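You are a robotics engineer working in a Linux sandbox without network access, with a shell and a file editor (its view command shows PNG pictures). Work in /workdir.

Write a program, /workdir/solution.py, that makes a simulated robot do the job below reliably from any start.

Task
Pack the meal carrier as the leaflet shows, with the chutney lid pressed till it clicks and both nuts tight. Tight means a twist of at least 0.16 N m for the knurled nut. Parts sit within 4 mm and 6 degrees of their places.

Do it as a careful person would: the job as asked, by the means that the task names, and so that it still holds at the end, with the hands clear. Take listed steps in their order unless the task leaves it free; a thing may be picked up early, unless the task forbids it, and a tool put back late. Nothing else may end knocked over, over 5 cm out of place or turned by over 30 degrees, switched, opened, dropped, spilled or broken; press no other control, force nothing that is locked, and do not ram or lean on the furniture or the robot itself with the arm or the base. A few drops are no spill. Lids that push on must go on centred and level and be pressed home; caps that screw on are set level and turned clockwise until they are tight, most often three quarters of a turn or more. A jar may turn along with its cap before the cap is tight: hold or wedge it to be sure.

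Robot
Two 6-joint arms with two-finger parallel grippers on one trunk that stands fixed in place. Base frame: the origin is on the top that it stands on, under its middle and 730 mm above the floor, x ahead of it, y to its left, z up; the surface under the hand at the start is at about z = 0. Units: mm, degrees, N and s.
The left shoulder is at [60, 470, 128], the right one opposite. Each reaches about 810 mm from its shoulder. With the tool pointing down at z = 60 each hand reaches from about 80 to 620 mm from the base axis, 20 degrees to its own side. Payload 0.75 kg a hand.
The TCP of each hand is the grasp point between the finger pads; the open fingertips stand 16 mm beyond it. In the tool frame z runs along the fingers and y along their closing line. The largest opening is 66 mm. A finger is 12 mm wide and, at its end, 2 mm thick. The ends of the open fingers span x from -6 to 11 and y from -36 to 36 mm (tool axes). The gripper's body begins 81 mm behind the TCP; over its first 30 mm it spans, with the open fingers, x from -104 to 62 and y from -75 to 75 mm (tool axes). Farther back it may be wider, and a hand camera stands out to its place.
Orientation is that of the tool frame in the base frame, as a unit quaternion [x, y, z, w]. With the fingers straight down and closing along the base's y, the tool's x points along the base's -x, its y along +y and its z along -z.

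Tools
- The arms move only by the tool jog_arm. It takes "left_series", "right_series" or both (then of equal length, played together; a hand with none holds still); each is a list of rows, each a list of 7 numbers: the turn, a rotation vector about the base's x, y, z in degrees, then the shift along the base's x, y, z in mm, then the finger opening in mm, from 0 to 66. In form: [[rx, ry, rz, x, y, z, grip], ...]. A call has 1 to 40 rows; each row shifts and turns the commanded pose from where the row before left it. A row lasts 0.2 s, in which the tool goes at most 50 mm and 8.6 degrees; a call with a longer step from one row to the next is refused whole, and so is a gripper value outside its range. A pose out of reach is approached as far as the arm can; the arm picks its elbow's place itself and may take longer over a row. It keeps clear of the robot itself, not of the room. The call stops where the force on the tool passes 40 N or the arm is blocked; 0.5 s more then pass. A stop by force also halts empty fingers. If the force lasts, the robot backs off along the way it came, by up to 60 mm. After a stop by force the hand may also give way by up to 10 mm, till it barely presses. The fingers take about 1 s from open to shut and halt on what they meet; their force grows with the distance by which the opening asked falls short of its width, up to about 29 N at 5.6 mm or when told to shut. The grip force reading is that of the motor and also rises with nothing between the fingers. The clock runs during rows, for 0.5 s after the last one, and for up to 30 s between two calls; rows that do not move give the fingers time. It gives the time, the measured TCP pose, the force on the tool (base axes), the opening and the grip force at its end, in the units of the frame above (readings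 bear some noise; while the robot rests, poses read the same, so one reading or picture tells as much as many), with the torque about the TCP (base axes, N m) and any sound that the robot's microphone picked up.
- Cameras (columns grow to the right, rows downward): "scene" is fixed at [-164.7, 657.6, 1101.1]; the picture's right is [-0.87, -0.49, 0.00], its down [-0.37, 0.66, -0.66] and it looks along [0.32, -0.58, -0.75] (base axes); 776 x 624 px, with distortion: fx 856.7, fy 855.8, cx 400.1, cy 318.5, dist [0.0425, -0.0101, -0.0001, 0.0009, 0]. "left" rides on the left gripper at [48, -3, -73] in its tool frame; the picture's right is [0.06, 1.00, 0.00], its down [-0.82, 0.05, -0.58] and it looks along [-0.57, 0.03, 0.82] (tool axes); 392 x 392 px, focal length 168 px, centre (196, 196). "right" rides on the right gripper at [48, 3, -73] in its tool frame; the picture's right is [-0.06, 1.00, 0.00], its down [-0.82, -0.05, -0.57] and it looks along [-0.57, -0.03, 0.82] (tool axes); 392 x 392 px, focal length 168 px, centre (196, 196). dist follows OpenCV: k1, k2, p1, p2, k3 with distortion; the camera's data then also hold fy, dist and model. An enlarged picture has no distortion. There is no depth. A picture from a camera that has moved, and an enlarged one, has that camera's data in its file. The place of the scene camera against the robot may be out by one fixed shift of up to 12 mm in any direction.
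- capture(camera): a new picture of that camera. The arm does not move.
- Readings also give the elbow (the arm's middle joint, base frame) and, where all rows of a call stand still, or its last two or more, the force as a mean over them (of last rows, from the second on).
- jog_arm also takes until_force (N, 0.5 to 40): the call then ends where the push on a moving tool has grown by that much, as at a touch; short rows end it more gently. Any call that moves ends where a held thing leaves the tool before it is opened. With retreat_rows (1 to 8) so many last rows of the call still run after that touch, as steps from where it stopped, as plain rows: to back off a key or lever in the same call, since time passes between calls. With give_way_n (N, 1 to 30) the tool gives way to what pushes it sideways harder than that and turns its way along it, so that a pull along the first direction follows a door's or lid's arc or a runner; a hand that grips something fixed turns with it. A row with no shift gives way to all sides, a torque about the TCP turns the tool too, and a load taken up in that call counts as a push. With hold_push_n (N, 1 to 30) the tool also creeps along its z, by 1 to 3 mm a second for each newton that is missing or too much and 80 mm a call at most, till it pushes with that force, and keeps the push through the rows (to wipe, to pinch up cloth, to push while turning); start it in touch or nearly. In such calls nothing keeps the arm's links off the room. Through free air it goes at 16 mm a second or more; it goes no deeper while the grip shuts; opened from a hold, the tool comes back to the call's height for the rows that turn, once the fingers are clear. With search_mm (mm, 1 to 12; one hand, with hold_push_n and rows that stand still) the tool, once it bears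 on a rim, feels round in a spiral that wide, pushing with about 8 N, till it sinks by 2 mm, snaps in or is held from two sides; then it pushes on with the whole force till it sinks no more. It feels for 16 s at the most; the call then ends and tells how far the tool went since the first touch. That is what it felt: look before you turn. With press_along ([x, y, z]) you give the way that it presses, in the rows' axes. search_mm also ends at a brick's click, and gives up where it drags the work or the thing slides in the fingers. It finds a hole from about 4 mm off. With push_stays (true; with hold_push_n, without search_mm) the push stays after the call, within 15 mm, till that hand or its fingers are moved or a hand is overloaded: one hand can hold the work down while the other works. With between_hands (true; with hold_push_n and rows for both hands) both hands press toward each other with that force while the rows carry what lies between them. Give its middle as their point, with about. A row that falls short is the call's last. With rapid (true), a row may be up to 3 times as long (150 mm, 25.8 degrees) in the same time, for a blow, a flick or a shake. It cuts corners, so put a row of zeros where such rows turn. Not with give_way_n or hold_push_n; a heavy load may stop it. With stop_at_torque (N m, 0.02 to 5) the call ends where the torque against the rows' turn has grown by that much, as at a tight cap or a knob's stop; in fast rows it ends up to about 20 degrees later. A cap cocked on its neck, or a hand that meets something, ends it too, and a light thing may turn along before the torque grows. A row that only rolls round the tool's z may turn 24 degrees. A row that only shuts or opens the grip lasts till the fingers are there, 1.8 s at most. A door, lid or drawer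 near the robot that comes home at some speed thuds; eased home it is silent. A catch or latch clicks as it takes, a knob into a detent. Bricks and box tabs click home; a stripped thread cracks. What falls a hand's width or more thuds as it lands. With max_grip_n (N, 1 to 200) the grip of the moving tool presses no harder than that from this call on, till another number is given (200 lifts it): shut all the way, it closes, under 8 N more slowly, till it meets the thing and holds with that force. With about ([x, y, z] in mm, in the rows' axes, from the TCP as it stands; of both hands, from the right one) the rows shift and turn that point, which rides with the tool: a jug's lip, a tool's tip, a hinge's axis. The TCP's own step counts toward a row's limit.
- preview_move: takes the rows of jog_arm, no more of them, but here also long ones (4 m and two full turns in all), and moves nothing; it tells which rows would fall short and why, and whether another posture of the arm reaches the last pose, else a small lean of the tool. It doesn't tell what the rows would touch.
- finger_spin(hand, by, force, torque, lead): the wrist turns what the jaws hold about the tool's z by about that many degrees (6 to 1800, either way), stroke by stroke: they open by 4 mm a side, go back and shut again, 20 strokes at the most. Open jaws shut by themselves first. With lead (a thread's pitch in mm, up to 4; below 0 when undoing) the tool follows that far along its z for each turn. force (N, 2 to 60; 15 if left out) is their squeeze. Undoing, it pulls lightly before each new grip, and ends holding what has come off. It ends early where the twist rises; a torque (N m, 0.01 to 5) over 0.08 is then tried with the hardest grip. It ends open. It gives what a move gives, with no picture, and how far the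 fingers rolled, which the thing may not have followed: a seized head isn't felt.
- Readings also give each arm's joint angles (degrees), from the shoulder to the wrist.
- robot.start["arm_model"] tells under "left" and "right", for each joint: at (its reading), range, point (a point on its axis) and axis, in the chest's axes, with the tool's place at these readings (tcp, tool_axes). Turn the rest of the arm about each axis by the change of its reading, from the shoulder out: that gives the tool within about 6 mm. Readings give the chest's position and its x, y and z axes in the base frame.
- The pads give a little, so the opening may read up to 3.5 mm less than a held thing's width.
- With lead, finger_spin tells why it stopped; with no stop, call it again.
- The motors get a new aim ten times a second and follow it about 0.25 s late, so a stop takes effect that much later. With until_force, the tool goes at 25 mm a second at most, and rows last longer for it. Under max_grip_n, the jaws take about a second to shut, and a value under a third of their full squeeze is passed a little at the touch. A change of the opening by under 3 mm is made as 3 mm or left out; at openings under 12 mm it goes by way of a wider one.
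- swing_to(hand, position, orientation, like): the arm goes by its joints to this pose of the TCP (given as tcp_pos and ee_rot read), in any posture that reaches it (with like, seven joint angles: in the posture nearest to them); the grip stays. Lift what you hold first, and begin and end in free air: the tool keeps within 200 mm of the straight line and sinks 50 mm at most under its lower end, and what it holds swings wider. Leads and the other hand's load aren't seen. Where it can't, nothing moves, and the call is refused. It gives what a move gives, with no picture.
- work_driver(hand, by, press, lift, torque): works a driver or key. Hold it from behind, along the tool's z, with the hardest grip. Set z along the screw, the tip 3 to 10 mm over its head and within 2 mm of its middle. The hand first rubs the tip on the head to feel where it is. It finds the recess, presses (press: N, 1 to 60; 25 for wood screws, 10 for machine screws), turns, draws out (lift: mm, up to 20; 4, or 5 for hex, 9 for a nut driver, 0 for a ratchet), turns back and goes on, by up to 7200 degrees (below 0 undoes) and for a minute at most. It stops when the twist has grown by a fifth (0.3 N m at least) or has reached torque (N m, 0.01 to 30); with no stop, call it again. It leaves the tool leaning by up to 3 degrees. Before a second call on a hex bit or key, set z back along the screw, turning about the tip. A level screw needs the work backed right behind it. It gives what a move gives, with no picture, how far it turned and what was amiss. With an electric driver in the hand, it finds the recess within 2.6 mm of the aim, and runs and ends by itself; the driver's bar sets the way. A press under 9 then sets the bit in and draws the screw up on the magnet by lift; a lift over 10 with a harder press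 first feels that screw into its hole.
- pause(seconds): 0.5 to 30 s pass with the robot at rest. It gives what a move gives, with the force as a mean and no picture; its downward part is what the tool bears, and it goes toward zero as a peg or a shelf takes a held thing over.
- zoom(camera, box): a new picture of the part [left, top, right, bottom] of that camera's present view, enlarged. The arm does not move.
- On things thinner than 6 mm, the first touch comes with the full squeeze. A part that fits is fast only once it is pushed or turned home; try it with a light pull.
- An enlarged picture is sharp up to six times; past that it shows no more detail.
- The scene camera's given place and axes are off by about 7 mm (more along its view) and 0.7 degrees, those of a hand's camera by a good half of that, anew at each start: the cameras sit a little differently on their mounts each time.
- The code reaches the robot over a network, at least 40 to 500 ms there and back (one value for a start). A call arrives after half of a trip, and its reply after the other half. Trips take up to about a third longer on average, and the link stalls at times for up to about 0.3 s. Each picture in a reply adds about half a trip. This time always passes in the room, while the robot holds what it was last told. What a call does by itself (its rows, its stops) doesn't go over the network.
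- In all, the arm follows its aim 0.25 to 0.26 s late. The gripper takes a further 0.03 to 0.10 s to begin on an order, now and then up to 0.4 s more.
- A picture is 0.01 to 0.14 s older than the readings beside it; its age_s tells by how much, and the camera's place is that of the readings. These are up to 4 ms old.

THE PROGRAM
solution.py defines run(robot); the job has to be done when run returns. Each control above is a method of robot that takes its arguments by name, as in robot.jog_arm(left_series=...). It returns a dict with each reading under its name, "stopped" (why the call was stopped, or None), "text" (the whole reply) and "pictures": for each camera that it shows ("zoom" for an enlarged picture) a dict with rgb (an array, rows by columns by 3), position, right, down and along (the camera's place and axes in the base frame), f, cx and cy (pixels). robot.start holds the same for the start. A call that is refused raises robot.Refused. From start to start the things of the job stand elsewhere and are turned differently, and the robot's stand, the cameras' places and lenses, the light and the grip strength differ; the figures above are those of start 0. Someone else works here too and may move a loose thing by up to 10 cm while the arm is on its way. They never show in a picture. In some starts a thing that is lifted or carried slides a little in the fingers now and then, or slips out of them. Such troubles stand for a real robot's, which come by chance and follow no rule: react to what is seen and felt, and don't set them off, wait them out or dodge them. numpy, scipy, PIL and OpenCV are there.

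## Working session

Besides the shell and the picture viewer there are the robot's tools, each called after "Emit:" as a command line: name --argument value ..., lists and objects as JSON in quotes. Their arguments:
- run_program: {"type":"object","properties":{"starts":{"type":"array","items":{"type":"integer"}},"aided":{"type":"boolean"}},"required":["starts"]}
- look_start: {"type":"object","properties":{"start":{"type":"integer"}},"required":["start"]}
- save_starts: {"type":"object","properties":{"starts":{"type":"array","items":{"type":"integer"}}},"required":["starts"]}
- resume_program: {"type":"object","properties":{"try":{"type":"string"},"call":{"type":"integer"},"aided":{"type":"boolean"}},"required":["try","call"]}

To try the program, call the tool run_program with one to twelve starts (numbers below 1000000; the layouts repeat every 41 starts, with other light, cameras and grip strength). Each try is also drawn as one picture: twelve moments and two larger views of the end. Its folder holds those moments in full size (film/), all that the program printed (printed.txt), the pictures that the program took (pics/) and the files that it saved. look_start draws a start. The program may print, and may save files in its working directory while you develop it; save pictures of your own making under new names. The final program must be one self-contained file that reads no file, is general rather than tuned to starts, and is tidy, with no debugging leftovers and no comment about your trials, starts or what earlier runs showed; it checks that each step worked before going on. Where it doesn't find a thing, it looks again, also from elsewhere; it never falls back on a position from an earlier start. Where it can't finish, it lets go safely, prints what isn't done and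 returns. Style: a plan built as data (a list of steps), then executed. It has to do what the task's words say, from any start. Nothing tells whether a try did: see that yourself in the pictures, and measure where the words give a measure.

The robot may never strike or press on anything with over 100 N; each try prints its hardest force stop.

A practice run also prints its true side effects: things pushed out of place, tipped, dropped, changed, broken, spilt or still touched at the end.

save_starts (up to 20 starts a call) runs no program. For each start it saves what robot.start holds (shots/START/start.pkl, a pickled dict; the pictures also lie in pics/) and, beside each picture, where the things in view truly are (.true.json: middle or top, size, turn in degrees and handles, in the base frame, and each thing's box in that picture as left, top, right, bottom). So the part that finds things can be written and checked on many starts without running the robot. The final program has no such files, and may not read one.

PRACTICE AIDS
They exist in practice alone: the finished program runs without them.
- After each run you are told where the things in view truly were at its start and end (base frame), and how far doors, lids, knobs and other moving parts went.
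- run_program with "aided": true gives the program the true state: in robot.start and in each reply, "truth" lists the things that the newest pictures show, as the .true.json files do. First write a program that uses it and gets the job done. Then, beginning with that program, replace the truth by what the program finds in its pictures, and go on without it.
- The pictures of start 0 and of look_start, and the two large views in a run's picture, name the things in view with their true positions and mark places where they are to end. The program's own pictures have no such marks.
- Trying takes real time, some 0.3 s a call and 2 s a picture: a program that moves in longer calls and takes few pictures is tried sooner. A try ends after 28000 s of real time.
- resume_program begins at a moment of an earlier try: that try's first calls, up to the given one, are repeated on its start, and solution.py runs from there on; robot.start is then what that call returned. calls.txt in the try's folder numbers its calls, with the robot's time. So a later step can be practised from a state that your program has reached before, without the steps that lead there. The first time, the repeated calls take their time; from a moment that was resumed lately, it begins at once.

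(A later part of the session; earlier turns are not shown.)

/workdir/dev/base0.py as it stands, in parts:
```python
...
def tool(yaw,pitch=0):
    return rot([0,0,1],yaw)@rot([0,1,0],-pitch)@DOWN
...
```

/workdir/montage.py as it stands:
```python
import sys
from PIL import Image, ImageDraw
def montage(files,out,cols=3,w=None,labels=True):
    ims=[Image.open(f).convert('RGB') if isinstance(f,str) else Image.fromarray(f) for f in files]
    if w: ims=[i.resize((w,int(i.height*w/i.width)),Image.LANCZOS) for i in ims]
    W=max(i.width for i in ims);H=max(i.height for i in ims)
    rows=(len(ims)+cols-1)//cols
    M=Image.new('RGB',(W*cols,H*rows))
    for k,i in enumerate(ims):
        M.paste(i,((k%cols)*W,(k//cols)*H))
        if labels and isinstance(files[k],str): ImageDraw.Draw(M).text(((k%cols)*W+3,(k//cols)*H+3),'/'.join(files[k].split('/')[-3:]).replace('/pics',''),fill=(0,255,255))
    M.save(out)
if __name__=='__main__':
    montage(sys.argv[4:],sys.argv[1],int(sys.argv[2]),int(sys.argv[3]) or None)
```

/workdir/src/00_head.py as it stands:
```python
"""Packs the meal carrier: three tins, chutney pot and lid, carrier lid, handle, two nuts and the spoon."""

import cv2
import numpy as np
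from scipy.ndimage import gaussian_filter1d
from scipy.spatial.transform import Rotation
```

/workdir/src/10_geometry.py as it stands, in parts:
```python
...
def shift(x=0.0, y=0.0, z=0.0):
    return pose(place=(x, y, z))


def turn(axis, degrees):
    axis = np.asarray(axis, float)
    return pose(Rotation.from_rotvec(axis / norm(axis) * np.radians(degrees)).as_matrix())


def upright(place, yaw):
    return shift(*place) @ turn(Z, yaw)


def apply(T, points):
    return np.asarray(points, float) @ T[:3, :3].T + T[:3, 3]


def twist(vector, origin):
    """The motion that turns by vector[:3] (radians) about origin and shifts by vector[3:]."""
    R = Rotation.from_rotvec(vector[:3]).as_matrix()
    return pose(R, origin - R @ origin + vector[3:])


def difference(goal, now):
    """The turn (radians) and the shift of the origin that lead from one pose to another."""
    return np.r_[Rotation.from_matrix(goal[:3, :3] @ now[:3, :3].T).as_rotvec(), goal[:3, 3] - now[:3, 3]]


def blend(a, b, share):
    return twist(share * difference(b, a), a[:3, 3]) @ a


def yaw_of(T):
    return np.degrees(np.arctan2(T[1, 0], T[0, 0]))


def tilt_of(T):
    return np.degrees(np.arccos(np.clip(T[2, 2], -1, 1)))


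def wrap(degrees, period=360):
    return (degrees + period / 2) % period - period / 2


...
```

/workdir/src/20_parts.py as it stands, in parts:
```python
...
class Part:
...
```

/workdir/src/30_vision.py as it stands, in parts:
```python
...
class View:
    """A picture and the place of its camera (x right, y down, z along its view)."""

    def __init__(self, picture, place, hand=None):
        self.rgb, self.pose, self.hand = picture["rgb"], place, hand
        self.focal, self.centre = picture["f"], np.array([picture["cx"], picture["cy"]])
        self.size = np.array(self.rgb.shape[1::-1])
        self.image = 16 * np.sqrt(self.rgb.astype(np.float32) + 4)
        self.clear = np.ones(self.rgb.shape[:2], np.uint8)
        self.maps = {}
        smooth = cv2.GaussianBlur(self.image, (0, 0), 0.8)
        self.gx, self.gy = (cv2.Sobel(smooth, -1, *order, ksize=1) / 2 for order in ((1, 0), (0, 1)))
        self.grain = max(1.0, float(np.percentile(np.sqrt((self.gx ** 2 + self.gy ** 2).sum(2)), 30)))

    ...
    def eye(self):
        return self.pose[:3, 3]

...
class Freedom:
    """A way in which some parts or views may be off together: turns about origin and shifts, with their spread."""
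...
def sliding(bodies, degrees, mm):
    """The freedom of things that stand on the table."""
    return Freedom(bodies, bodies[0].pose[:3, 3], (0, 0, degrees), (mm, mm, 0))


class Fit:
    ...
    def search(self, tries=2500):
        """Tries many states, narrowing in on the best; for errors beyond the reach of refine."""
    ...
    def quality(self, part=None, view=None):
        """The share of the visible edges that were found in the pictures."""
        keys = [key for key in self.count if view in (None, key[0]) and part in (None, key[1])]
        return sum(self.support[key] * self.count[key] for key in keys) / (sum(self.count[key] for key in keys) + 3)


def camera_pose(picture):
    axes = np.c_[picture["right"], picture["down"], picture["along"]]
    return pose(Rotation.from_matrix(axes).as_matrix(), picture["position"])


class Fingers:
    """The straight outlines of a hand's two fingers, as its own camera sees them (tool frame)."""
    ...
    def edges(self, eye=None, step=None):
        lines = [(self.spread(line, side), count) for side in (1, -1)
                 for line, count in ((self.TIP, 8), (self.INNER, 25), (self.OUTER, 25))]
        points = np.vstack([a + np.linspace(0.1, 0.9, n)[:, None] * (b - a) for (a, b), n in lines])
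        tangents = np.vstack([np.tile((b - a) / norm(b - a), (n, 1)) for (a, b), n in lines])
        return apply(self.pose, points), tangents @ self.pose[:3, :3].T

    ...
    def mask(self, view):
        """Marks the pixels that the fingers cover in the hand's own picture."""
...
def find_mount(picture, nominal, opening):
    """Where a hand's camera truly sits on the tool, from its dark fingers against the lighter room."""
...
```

```bash
cd /workdir; cat > src/40_arm.py <<'E'
# ---------------------------------------------------------------- the arms

DOWN = pose(np.diag([-1.0, 1.0, -1.0]))
OPEN = 66.0


def hand(place, yaw=0.0, lean=0.0):
    """A tool pose: the camera looks toward yaw, and the fingers point that way by lean from straight down."""
    return upright(place, yaw) @ turn(Y, -lean) @ DOWN


class Trouble(Exception):
    """A step did not work out."""


class Arm:
    """One arm, moved in true poses: its joints' reading errors are calibrated and their friction is made up for."""

    JOINTS = [0, 1, 3, 4, 5, 6]
    FRICTION = np.radians([0.2, 0.6, 0.5, 0.2, 0.25, 0.3])

    def __init__(self, robot, side):
        self.robot, self.side, self.sign = robot, side, 1 if side == "left" else -1
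        model, chest = robot.start["arm_model"][side], np.array(robot.start["chest position"])
        self.zero, self.limits = (np.radians(model[key])[self.JOINTS] for key in ("at", "range"))
        self.pivots, self.axes = np.array(model["point"])[self.JOINTS] + chest, np.array(model["axis"])[self.JOINTS]
        self.axes /= norm(self.axes, axis=1)[:, None]
        self.tool = pose(Rotation.from_matrix(np.transpose(model["tool_axes"])).as_matrix(), model["tcp"] + chest)
        self.offsets, self.slack, self.base = np.zeros(6), np.zeros(6), np.eye(4)
        self.opening, self.load, self.hold = OPEN, None, None
        self.take(robot.start)
        picture = robot.start["pictures"][side]
        self.given_mount = inv(self.pose) @ camera_pose(picture)
        self.mount = self.seen_mount = find_mount(picture, self.given_mount, self.width)[0]

    def forward(self, angles):
        """The tool's pose at these joint angles, and how each joint turns and shifts it."""
        T, axes, pivots = np.eye(4), [], []
        for axis, pivot, angle in zip(self.axes, self.pivots, angles - self.zero):
            axes.append(T[:3, :3] @ axis)
            pivots.append(apply(T, pivot))
            T = T @ twist(np.r_[axis * angle, 0, 0, 0], pivot)
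        T = T @ self.tool
        return T, np.r_[np.transpose(axes), np.cross(axes, T[:3, 3] - pivots).T]

    def solve(self, goal, angles):
        """The joint angles near the given ones that bring the tool to goal, or as near as they can."""
        scale = np.r_[300, 300, 300, 1, 1, 1]
        for _ in range(60):
            now, rates = self.forward(angles)
            rates = rates * scale[:, None]
            step = np.linalg.solve(rates.T @ rates + 25 * np.eye(6), rates.T @ (scale * difference(goal, now)))
            angles = angles + step * min(1, 0.3 / max(abs(step).max(), 1e-9))
            if abs(step).max() < 1e-5:
                break
        return angles

    def posture(self, goal):
        """The joint angles, with the elbow up and the wrist unwound, for a true pose of the tool."""
        arm, look = goal[:2, 3] - self.pivots[0, :2], -goal[:2, 0]
        heading = np.degrees(np.arctan2(arm[1], arm[0]))
        roll = wrap(np.degrees(np.arctan2(look[1], look[0])) - heading)
        return self.solve(goal, np.radians([-heading, 10, 70, 0, 90, roll]))

    def strain(self, goal):
        """Below 1 where the arm reaches goal with room to spare in every joint."""
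        angles = self.posture(goal)
        miss = norm(difference(goal, self.forward(angles)[0])[3:])
        return max(miss, np.radians(24) / max(angles[2], 1e-3), abs(angles[5]) / np.radians(160),
                   angles[4] / np.radians(122))

    def take(self, reply):
        self.reply, self.width = reply, reply[self.side + "_gripper_width"]
        read = pose(Rotation.from_quat(reply[self.side + "_ee_rot"]).as_matrix(), reply[self.side + "_tcp_pos"])
        self.angles = self.solve(read, np.radians(reply[self.side + "_joint angles"])[self.JOINTS])
        if self.load:
            self.load.pose = self.pose @ self.hold
        return reply

    @property
    def pose(self):
        return self.base @ self.forward(self.angles + self.offsets)[0]

    def jog(self, rows, **options):
        return self.take(self.robot.jog_arm(**{self.side + "_series": [[*map(float, row), float(self.opening)]
                                                                       for row in rows]}, **options))

    def path(self, goals, pace):
        """Poses along straight lines through the goals, gently started and stopped."""
        now = self.pose
        for goal in goals:
            step = difference(goal, now)
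            count = int(1.5 * max(norm(step[3:]) / pace, np.degrees(norm(step[:3])) / min(7.0, pace / 3))) + 1
            for share in np.arange(1, count + 1) / count:
                yield blend(now, goal, share * share * (3 - 2 * share))
            now = goal

    def move(self, *goals, pace=35.0, **options):
        """Goes through the goals; tells why the robot stopped early, if it did."""
        angles, rows = self.angles, []
        command = self.forward(angles + self.slack)[0]
        for point in self.path(goals, pace):
            ahead = self.solve(inv(self.base) @ point, angles + self.offsets) - self.offsets
            self.slack = np.clip(self.slack + 6 * (ahead - angles), -self.FRICTION, self.FRICTION)
            angles, before, command = ahead, command, self.forward(ahead + self.slack)[0]
            step = difference(command, before) * np.r_[[180 / np.pi] * 3, 1, 1, 1]
            pieces = int(max(norm(step[:3]) / 8.5, norm(step[3:]) / 49)) + 1
            rows += [step / pieces] * pieces
        for first in range(0, len(rows), 40):
            if self.jog(rows[first:first + 40], **options)["stopped"]:
                self.slack = np.zeros(6)
                return self.reply["stopped"]
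        self.slack = np.clip(self.slack + angles - self.angles, -self.FRICTION, self.FRICTION)
        return None

    def go(self, *goals, pace=35.0, within=None):
        """A move through free air; with within (mm), it is corrected till the tool rests that near to the last goal."""
        stopped = self.move(*goals, pace=pace)
        for _ in range(6 if within else 0):
            miss = difference(goals[-1], self.pose)
            if stopped or max(norm(miss[3:5]), abs(miss[5]) / 2, 70 * norm(miss[:3])) < within:
                break
            stopped = self.move(goals[-1], pace=pace)
        if stopped:
            raise Trouble(f"the {self.side} arm was stopped ({stopped})")

    def grip(self, opening, force=200):
        self.opening = opening
        self.jog([np.zeros(6)] * 2, max_grip_n=force)

    def look(self, points=None):
        """A view from the hand's camera; with points, enlarged to the part of the picture that holds them."""
        box = None
        if points is not None:
            whole = self.robot.start["pictures"][self.side]
            local, size = apply(inv(self.pose @ self.mount), points), len(whole["rgb"])
            pixels = np.clip(local[:, :2] / np.maximum(local[:, 2:], 1) * whole["f"] + size / 2, 0, size)
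            side = int(np.clip(np.ptp(pixels, axis=0).max(), size / 4, size))
            corner = np.clip((pixels.min(0) + pixels.max(0) - side) / 2, 0, size - side).astype(int).tolist()
            box = [*corner, corner[0] + side, corner[1] + side] if side < 0.85 * size else None
        reply = self.robot.zoom(camera=self.side, box=box) if box else self.robot.capture(camera=self.side)
        picture = reply["pictures"]["zoom" if box else self.side]
        self.angles = self.solve(camera_pose(picture) @ inv(self.given_mount), self.angles)
        if self.load:
            self.load.pose = self.pose @ self.hold
        view = View(picture, self.pose @ self.mount, self.angles)
        Fingers(self.width, self.pose).mask(view)
        return view

    def calibrate(self, views, parts):
        """Finds the joints' offsets and the camera's mount from views that were fitted to the parts."""
        spread = np.r_[np.radians([0.5, 0.6, 0.6, 1.5, 1.5, 4, 0.2, 0.2, 0.2]), 0.7, 0.5, 0.7, np.radians(10), 40, 40]
        noise = np.r_[np.radians([0.2] * 3), 1, 1, 1]
        middle = np.mean([part.pose[:3, 3] for part in parts], axis=0)

        def unpack(state):
            x = state * spread
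            return x[:6], twist(x[6:12], self.seen_mount[:3, 3]) @ self.seen_mount, twist(np.r_[0, 0, x[12:], 0], middle)

        def misses(state):
            offsets, mount, motion = unpack(state)
            each = np.ravel([difference(motion @ view.pose, self.forward(view.angles + offsets)[0] @ mount) / noise
                             for view in views])
            return np.r_[2 * np.arcsinh(each / 2), state]

        self.offsets, self.mount, motion = unpack(least_squares(misses, np.zeros(len(spread)), x_scale=1.0).x)
        for body in [*views, *parts]:
            body.pose = motion @ body.pose


E
sed -i 's/^from scipy.ndimage import gaussian_filter1d/from scipy.ndimage import gaussian_filter1d\nfrom scipy.optimize import least_squares/' src/00_head.py
sed -i 's/def __init__(self, picture, place, hand=None):/def __init__(self, picture, place, angles=None):/; s/self.rgb, self.pose, self.hand = picture\["rgb"\], place, hand/self.rgb, self.pose, self.angles = picture["rgb"], place, angles/' src/30_vision.py
python - <<'E'
import sys;sys.path.insert(0,'dev')
from lib import *
import time
class R: pass
r=R();r.start=pickle.load(open('shots/2/start.pkl','rb'))
for side in('left','right'):
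    a=Arm(r,side);print(np.degrees(a.angles),np.degrees(a.posture(a.pose)))
    t=time.time()
    for g in (hand((225,-40,165),-90,0),hand((225,-40,165),-90,20),hand((225,11,225)),hand((297,-40,200),60),hand((225,-190,265),90,40),hand((225,110,265),-90,40),hand((300,-60,42),0),hand((225,32,42),-90),hand((466,-355,60),90)):
        print(side,g[:3,3],np.degrees(a.posture(g)),round(a.strain(g),2))
    print(time.time()-t)
E
```

```text
[ 64.04  40.87  29.41  -0.06 110.72  63.63] [ 64.04  40.87  29.41  -0.06 110.72  63.63]
left [225. -40. 165.] [ 72.07  40.39  40.62  -0.01  99.04 -17.98] 0.81
left [225. -40. 165.] [ 69.51  23.18  72.09   7.51  66.13 -22.46] 0.54
left [225.  11. 225.] [ 70.22  28.09  50.35   0.04 101.59  70.17] 0.83
left [297. -40. 200.] [ 65.07  57.77   1.49   0.04 120.55 125.04] 20.26
left [ 225. -190.  265.] [ 78.14  62.22   1.25  -5.54 147.76 166.3 ] 238.59
left [225. 110. 265.] [ 54.52 -14.06 107.    26.77  55.85 -44.51] 0.46
left [300. -60.  42.] [65.63 55.88 35.12  0.04 89.03 65.58] 0.73
left [225.  32.  42.] [ 69.35  28.21  85.89  -0.02  65.95 -20.69] 0.54
left [ 466. -355.   60.] [ 63.8   73.38   1.38   0.01 101.45 153.76] 313.15
0.08165907859802246
[ 49.2   -2.11  79.62   0.   103.25  48.93] [ 49.2   -2.11  79.62   0.   103.25  48.93]
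right [225. -40. 165.] [ 69.    20.64  73.73   0.02  85.58 158.95] 0.99
right [225. -40. 165.] [ 71.68  36.29  50.22  -6.66 112.37 160.12] 1.0
right [225.  11. 225.] [ 71.06  35.06  38.37   0.04 106.58  71.03] 0.87
right [297. -40. 200.] [61.14 27.92 55.43 -0.01 96.68  1.1 ] 0.79
right [ 225. -190.  265.] [ 42.6  -25.57 116.75  31.96  63.22 -55.57] 0.52
right [225. 110. 265.] [ 77.03  61.39   1.29  -6.7  155.17 160.56] 180.36
right [300. -60.  42.] [59.66 29.46 83.71  0.04 66.85 59.59] 0.55
right [225.  32.  42.] [ 71.8   40.05  64.91   0.02  74.99 161.75] 1.01
right [ 466. -355.   60.] [ 15.83  18.8   97.51  -0.06  63.7  285.81] 1.79
0.07488274574279785
```

```bash
cd /workdir; python - <<'E'
import re
s=open('src/40_arm.py').read()
s=s.replace("np.radians([-heading, 10, 70, 0, 90, roll])","np.radians([-self.sign * heading, 10, 70, 0, 90, self.sign * roll])")
open('src/40_arm.py','w').write(s)
E
cat > dev/hooks.py <<'E'

# ======== development hooks (not part of the final program)
import pickle, time, traceback
np.set_printoptions(precision=1,suppress=True,linewidth=220)
_LOG=open('log.txt','w');_REC=[];_TRUTH={}
KIND={'meal carrier frame':'frame','rice meal tin':'rice tin','lentil meal tin':'lentil tin','date meal tin':'date tin','meal carrier lid':'carrier lid','carrying handle':'handle','chutney pot':'chutney pot','chutney lid':'chutney lid','knurled nut':'nut','carrier spoon':'spoon'}
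def log(*a): print(*a,file=_LOG,flush=True)
def d6(d): return 'rot %s mm %s'%(np.degrees(d[:3]).round(1),d[3:].round(1))
def p6(T): return '%s rv %s'%(T[:3,3].round(1),np.degrees(Rotation.from_matrix(T[:3,:3]).as_rotvec()).round(1))
class Spy:
    def __init__(s,r): s._r=r;s.start=r.start;s.Refused=r.Refused;s.n=0;s.pics=0;s.truth=r.start.get('truth')
    def __getattr__(s,name):
        f=getattr(s._r,name)
        def call(**k):
            s.n+=1
            r=f(**k)
            if r.get('truth') is not None and r.get('pictures'): s.truth=r['truth']
            extra=[l for l in r['text'].split('\n') if l and not l.startswith(('left_','right_','chest','clock'))]
            if name in('zoom','capture'):
                s.pics+=1;log(' #%d %s'%(s.n,name),k)
            else:
                h='left' if 'left_series' in k or k.get('hand')=='left' else 'right'
                o={a:b for a,b in k.items() if 'series' not in a}
                if h+'_tcp_pos' in r: log(' #%d t=%.0f %s %s'%(s.n,r['clock'],name[:3],h[0]),len(k.get(h+'_series',[])),o or '',r[h+'_tcp_pos'],'F',r[h+'_force'],'w',r[h+'_gripper_width'],r[h+'_grasp_force'],r['stopped'] or '',extra or '')
            return r
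        return call
_look=Arm.look
def look(self,*a,**k):
    v=_look(self,*a,**k);v.n=self.robot.n;v.side=self.side;v.truth=self.robot.truth;v.tool=self.pose;v.width=self.width;v.first=v.pose
    _REC.append(v);return v
Arm.look=look
_refine=Fit.refine
def refine(self,*a,**k):
    _refine(self,*a,**k)
    for v in self.views:
        v.fit=[(p.name,p.kind,p.pose,round(self.support.get((v,p),0),2),self.count.get((v,p),0)) for p in self.screens if isinstance(p,Part)]
    return self
Fit.refine=refine
def dump():
    out=[dict(n=v.n,side=v.side,png=cv2.imencode('.png',v.rgb)[1],f=v.focal,cx=v.centre[0],cy=v.centre[1],pose=v.pose,first=v.first,angles=v.angles,truth=v.truth,tool=v.tool,width=v.width,clear=np.packbits(v.clear),fit=getattr(v,'fit',[])) for v in _REC]
    pickle.dump(out,open('views.pkl','wb'))
def true_parts(truth):
    out=[]
    for t in truth or []:
        if t['name'] not in KIND: continue
        T=upright([*t['centre'][:2],t['foot_top_z'][0]],t['yaw'])
        if 'frame' in t['name']: T=T@shift(y=13.6)
        out.append(Part(KIND[t['name']],place=T))
    return out
_run=run
def run(robot):
    spy=Spy(robot);t=time.process_time()
    try: _run(spy)
    except Exception: log(traceback.format_exc());print(traceback.format_exc()[-600:])
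    finally: dump();print('calls',spy.n,'pics',spy.pics,'cpu %.0f'%(time.process_time()-t))
E
cat > dev/mech1.py <<'E'
WORK = upright((225, -40, 0), 180)
def bounds(parts, margin=15):
    pts=np.vstack([p.edges(p.pose[:3,3]+[300,0,300],8)[0] for p in parts])
    return np.vstack([pts+d for d in margin*np.vstack([np.eye(3),-np.eye(3)])])
class Cell:
    def __init__(s, robot):
        s.robot=robot;s.arms={k:Arm(robot,k) for k in('left','right')};s.parts={};s.packed=[]
    def other(s,arm): return s.arms['left' if arm.side=='right' else 'right']
    def post(s,arm): return hand((225,-40+arm.sign*160,270),-90*arm.sign,40)
    def survey(s,arm):
        g=arm.sign;y=235 if g>0 else -305;views=[];mine=[]
        for goal in (hand((300,y,270)),hand((210,y+g*30,200),-g*20,25),hand((330,y-g*60,220),g*80,0),hand((340,y+g*40,220),-g*95,15)):
            arm.go(goal);v=arm.look();views.append(v)
            if mine: f=Fit([v],mine,[Freedom([v],arm.pose[:3,3],2.5,5)]).search(5000).refine((3,2,1.5,1))
            new=[]
            for t in true_parts(v.truth):
                if t.kind in('frame','spoon') or (t.pose[1,3]>-40)!=(g>0): continue
                if any(p.kind==t.kind and norm(p.pose[:2,3]-t.pose[:2,3])<45 for p in mine): continue
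                new.append(t)
            if not mine:
                Fit([v],new,[Freedom([v],arm.pose[:3,3],3,6)]).search(5000).refine((3,2,1.5,1))
            mine+=new
            f=Fit(views,mine,[Freedom([w],w.eye,3,6) for w in views]+[sliding([p],5,3) for p in mine]).refine()
            arm.calibrate(views,mine)
            log('survey',arm.side,[round(f.quality(view=w),2) for w in views],np.degrees(arm.offsets))
        for w in views: log('  resid',d6(difference(w.pose,arm.forward(w.angles+arm.offsets)[0]@arm.mount)))
        for p in mine:
            name=p.kind if p.kind not in s.parts else p.kind+'2';p.name=name;s.parts[name]=p;log(name,p6(p.pose))
        for t in true_parts(v.truth):
            if t.kind in('frame','spoon') and t.kind not in s.parts: s.parts[t.kind]=t
    def locate(s,arm,part,deg=6,mm=5):
        v=arm.look(bounds([part]));before=part.pose
        others=[p for p in s.parts.values() if p is not part and norm(p.pose[:2,3]-part.pose[:2,3])<200]
        for t in true_parts(v.truth):
            if t.kind==part.kind and 15<norm(t.pose[:2,3]-part.pose[:2,3])<(110 if t.kind!='nut' else 0): part.pose=t.pose;log('MOVED')
        f=Fit([v],[part],[sliding([part],deg,mm)],others).search().refine((2,1.5))
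        f=Fit([v],[part],[sliding([part],deg,mm),Freedom([v],v.eye,0.2,0.7)],others).refine()
        part.pose=arm.pose@arm.mount@inv(v.pose)@part.pose;v.pose=arm.pose@arm.mount
        part.pose=upright([*part.pose[:2,3],before[2,3]],yaw_of(part.pose))
        log('locate',part.name,round(f.quality(),2),d6(difference(part.pose,before)))
    def pick(s,arm,part,grips,opening,force=200,clear=30,lift=30):
        grip=min(grips,key=lambda G:arm.strain(part.pose@G));goal=part.pose@grip
        over=lambda z: shift(z=z-goal[2,3])@goal
        high=max(min(arm.pose[2,3],230),goal[2,3]+120,170)
        arm.opening=OPEN
        if part.kind=='frame': high=200
        arm.go(over(high+15),over(high))
        s.locate(arm,part);goal=part.pose@grip
        arm.opening=opening
        arm.go(shift(z=clear+10)@goal,shift(z=clear)@goal,within=1)
        s.locate(arm,part,2,2);goal=part.pose@grip
        arm.go(goal,pace=10,within=1)
        log('at grip',d6(difference(goal,arm.pose)))
        s.other(arm).look(bounds([part],60))
        arm.grip(0,force)
        arm.hold=inv(arm.pose)@part.pose;arm.load=part
        arm.go(shift(z=lift)@arm.pose,pace=10)
        s.inhand(arm)
    def inhand(s,arm):
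        part=arm.load;v=arm.look();before=part.pose
        f=Fit([v],[part],[Freedom([part],arm.pose[:3,3],3,1.5)]).search().refine()
        arm.hold=inv(arm.pose)@part.pose
        log('inhand',part.name,round(f.quality(),2),d6(twist_at(part.pose,before,arm.pose)),'tilt %.1f'%tilt_of(part.pose))
    def watch(s,arm,wide=1):
        obs=s.other(arm);part=arm.load;held=[part] if part else []
        vo=obs.look(bounds(s.packed+held,10));Fingers(arm.width,arm.pose).mask(vo);vh=arm.look()
        Fit([vo],s.packed,[Freedom([vo],s.packed[0].pose[:3,3],0.5*wide,2*wide)],held).search().refine((2,1.5))
        Fit([vh],s.packed,[Freedom([vh]+held,arm.pose[:3,3],0.4*wide,2*wide)],held).search().refine((2,1.5))
        if held: Fit([vo,vh],held,[Freedom(held,arm.pose[:3,3],1.5,1.2)],s.packed).search().refine((2,1.5))
        fr=[Freedom([vo],s.packed[0].pose[:3,3],0.5,2),Freedom([vh]+held,arm.pose[:3,3],0.4,2)]+([Freedom(held,arm.pose[:3,3],1.5,1)] if held else [])
        f=Fit([vo,vh],s.packed+held,fr).refine()
        for a,v in((obs,vo),(arm,vh)):
            fix=v.pose@inv(a.pose@a.mount);log('  fix',a.side,d6(difference(fix@a.pose,a.pose)));a.base=fix@a.base
        if part: old=arm.pose@arm.hold;arm.hold=inv(arm.pose)@part.pose;log('  slip',d6(twist_at(part.pose,old,arm.pose)))
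        log('watch',{(k[0].side[0],k[1].name):(round(q,2),f.count[k]) for k,q in f.support.items()})
    def place(s,arm,seat,over,opening,away=60):
        part=arm.load;frame=s.parts['frame']
        goal=lambda z: shift(z=z-seat[2,3])@frame.pose@seat@inv(arm.hold)
        arm.go(shift(z=max(0,goal(over+35)[2,3]-arm.pose[2,3]))@arm.pose,goal(over+35),goal(over+8),pace=25)
        for i in range(5):
            arm.go(goal(over+(8 if i==0 else 0)),pace=10,within=.5);s.watch(arm,2 if i==0 else 1)
            miss=difference(shift(z=over-seat[2,3])@frame.pose@seat,part.pose);log('miss',d6(miss))
            if i and norm(miss[3:5])+72*abs(miss[2])<1: break
        arm.move(goal(over-20),pace=4,until_force=8);s.watch(arm)
        log('miss',d6(difference(shift(z=over-20-seat[2,3])@frame.pose@seat,part.pose)))
        log(arm.move(goal(seat[2,3]-5),pace=5,until_force=8));s.watch(arm)
        log('seated',p6(inv(frame.pose)@part.pose))
        arm.load=None;arm.grip(opening);s.packed.append(part)
        arm.go(shift(z=225-arm.pose[2,3])@arm.pose,pace=20);arm.base=np.eye(4);arm.opening=OPEN;arm.go(s.post(arm))
        s.other(arm).look(bounds(s.packed))
def twist_at(a,b,at): return difference(a@inv(b)@at,at)
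def run(robot):
    c=Cell(robot);L,R=c.arms['left'],c.arms['right']
    for a in(L,R): c.survey(a)
    L.go(c.post(L))
    frame=c.parts['frame']
    c.pick(R,frame,[hand((0,-72,36),180)],45,clear=35,lift=10)
    R.go(shift(z=10)@WORK@inv(R.hold),pace=20,within=1);R.move(shift(z=-3)@WORK@inv(R.hold),pace=4)
    R.load=None;R.grip(45);frame.pose=upright([*frame.pose[:2,3],0],yaw_of(frame.pose));c.packed=[frame]
    R.go(shift(z=215-R.pose[2,3]-25)@R.pose);R.opening=OPEN
    R.go(hand((225,10,200),0),hand((225,-120,240),40,10),c.post(R))
    c.locate(R,frame)
    for name,arm,z in(('rice tin',L,5),('lentil tin',R,47)):
        part=c.parts[name];g=-arm.sign
        c.pick(arm,part,[hand((0,g*50.7,46),180),hand((0,-g*50.7,46),0)],22)
        seat=min((upright((0,0,z),y) for y in(0,180)),key=lambda S:arm.strain(shift(z=130)@frame.pose@S@inv(arm.hold)))
        c.place(arm,seat,143,11)
E
cat > build.sh <<'E'
#!/bin/bash
# build.sh final | build.sh dev [extra files]
cd /workdir
if [ "$1" = final ]; then cat src/*.py > solution.py; else shift; cat src/*.py "$@" dev/hooks.py > solution.py; fi
python -c "compile(open('solution.py').read(),'s','exec')"
E
chmod +x build.sh; ./build.sh dev dev/mech1.py
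```

```text
(no output)
```

Emit:
run_program --starts '[0]' --aided true

```text
start 0: the program ran to its end; ended at 184 s after 123 calls; force stops 0; side effects: none; picture: runs/007_start0/film.png
truly, at the start (base frame, mm): meal carrier frame middle [342.0, -67.0, 84.0], turned -83.0 degrees; rice meal tin middle [240.0, 235.0, 25.0], turned -90.0 degrees; lentil meal tin middle [238.0, -357.0, 25.0], turned -90.0 degrees; date meal tin middle [390.0, 236.0, 25.0], turned -90.0 degrees; chutney pot middle [311.0, 100.0, 17.0], turned -90.0 degrees; meal carrier lid middle [372.0, -356.0, 12.0], turned -90.0 degrees; carrying handle middle [466.0, -341.0, 28.0], turned -90.0 degrees; carrier spoon middle [416.0, 96.0, 67.0], turned -90.0 degrees; chutney lid middle [211.0, 100.0, 12.0], turned -90.0 degrees; knurled nut middle [241.0, -222.0, 12.0], turned -90.0 degrees; knurled nut middle [341.0, -222.0, 12.0], turned -90.0 degrees; meal tin tray middle [315.0, 200.0, 17.0], turned -90.0 degrees; carrier parts tray middle [332.0, -322.0, 6.0], turned -90.0 degrees; meal carrier leaflet middle [632.0, -39.0, 133.0], turned -90.0 degrees
truly, at the end (base frame, mm): meal carrier frame middle [225.0, -24.0, 84.0], turned -178.0 degrees; rice meal tin middle [226.0, -37.0, 26.0], turned 1.0 degrees; lentil meal tin middle [223.0, -36.0, 69.0], turned -179.0 degrees; date meal tin middle [390.0, 236.0, 25.0], turned -90.0 degrees; chutney pot middle [311.0, 100.0, 17.0], turned -90.0 degrees; meal carrier lid middle [372.0, -356.0, 12.0], turned -90.0 degrees; carrying handle middle [466.0, -341.0, 28.0], turned -90.0 degrees; carrier spoon middle [416.0, 96.0, 67.0], turned -90.0 degrees; chutney lid middle [211.0, 100.0, 12.0], turned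 -90.0 degrees; knurled nut middle [241.0, -222.0, 12.0], turned -90.0 degrees; knurled nut middle [341.0, -222.0, 12.0], turned -90.0 degrees; meal tin tray middle [315.0, 200.0, 17.0], turned -90.0 degrees; carrier parts tray middle [332.0, -322.0, 6.0], turned -90.0 degrees
calls 123 pics 41 cpu 8
```

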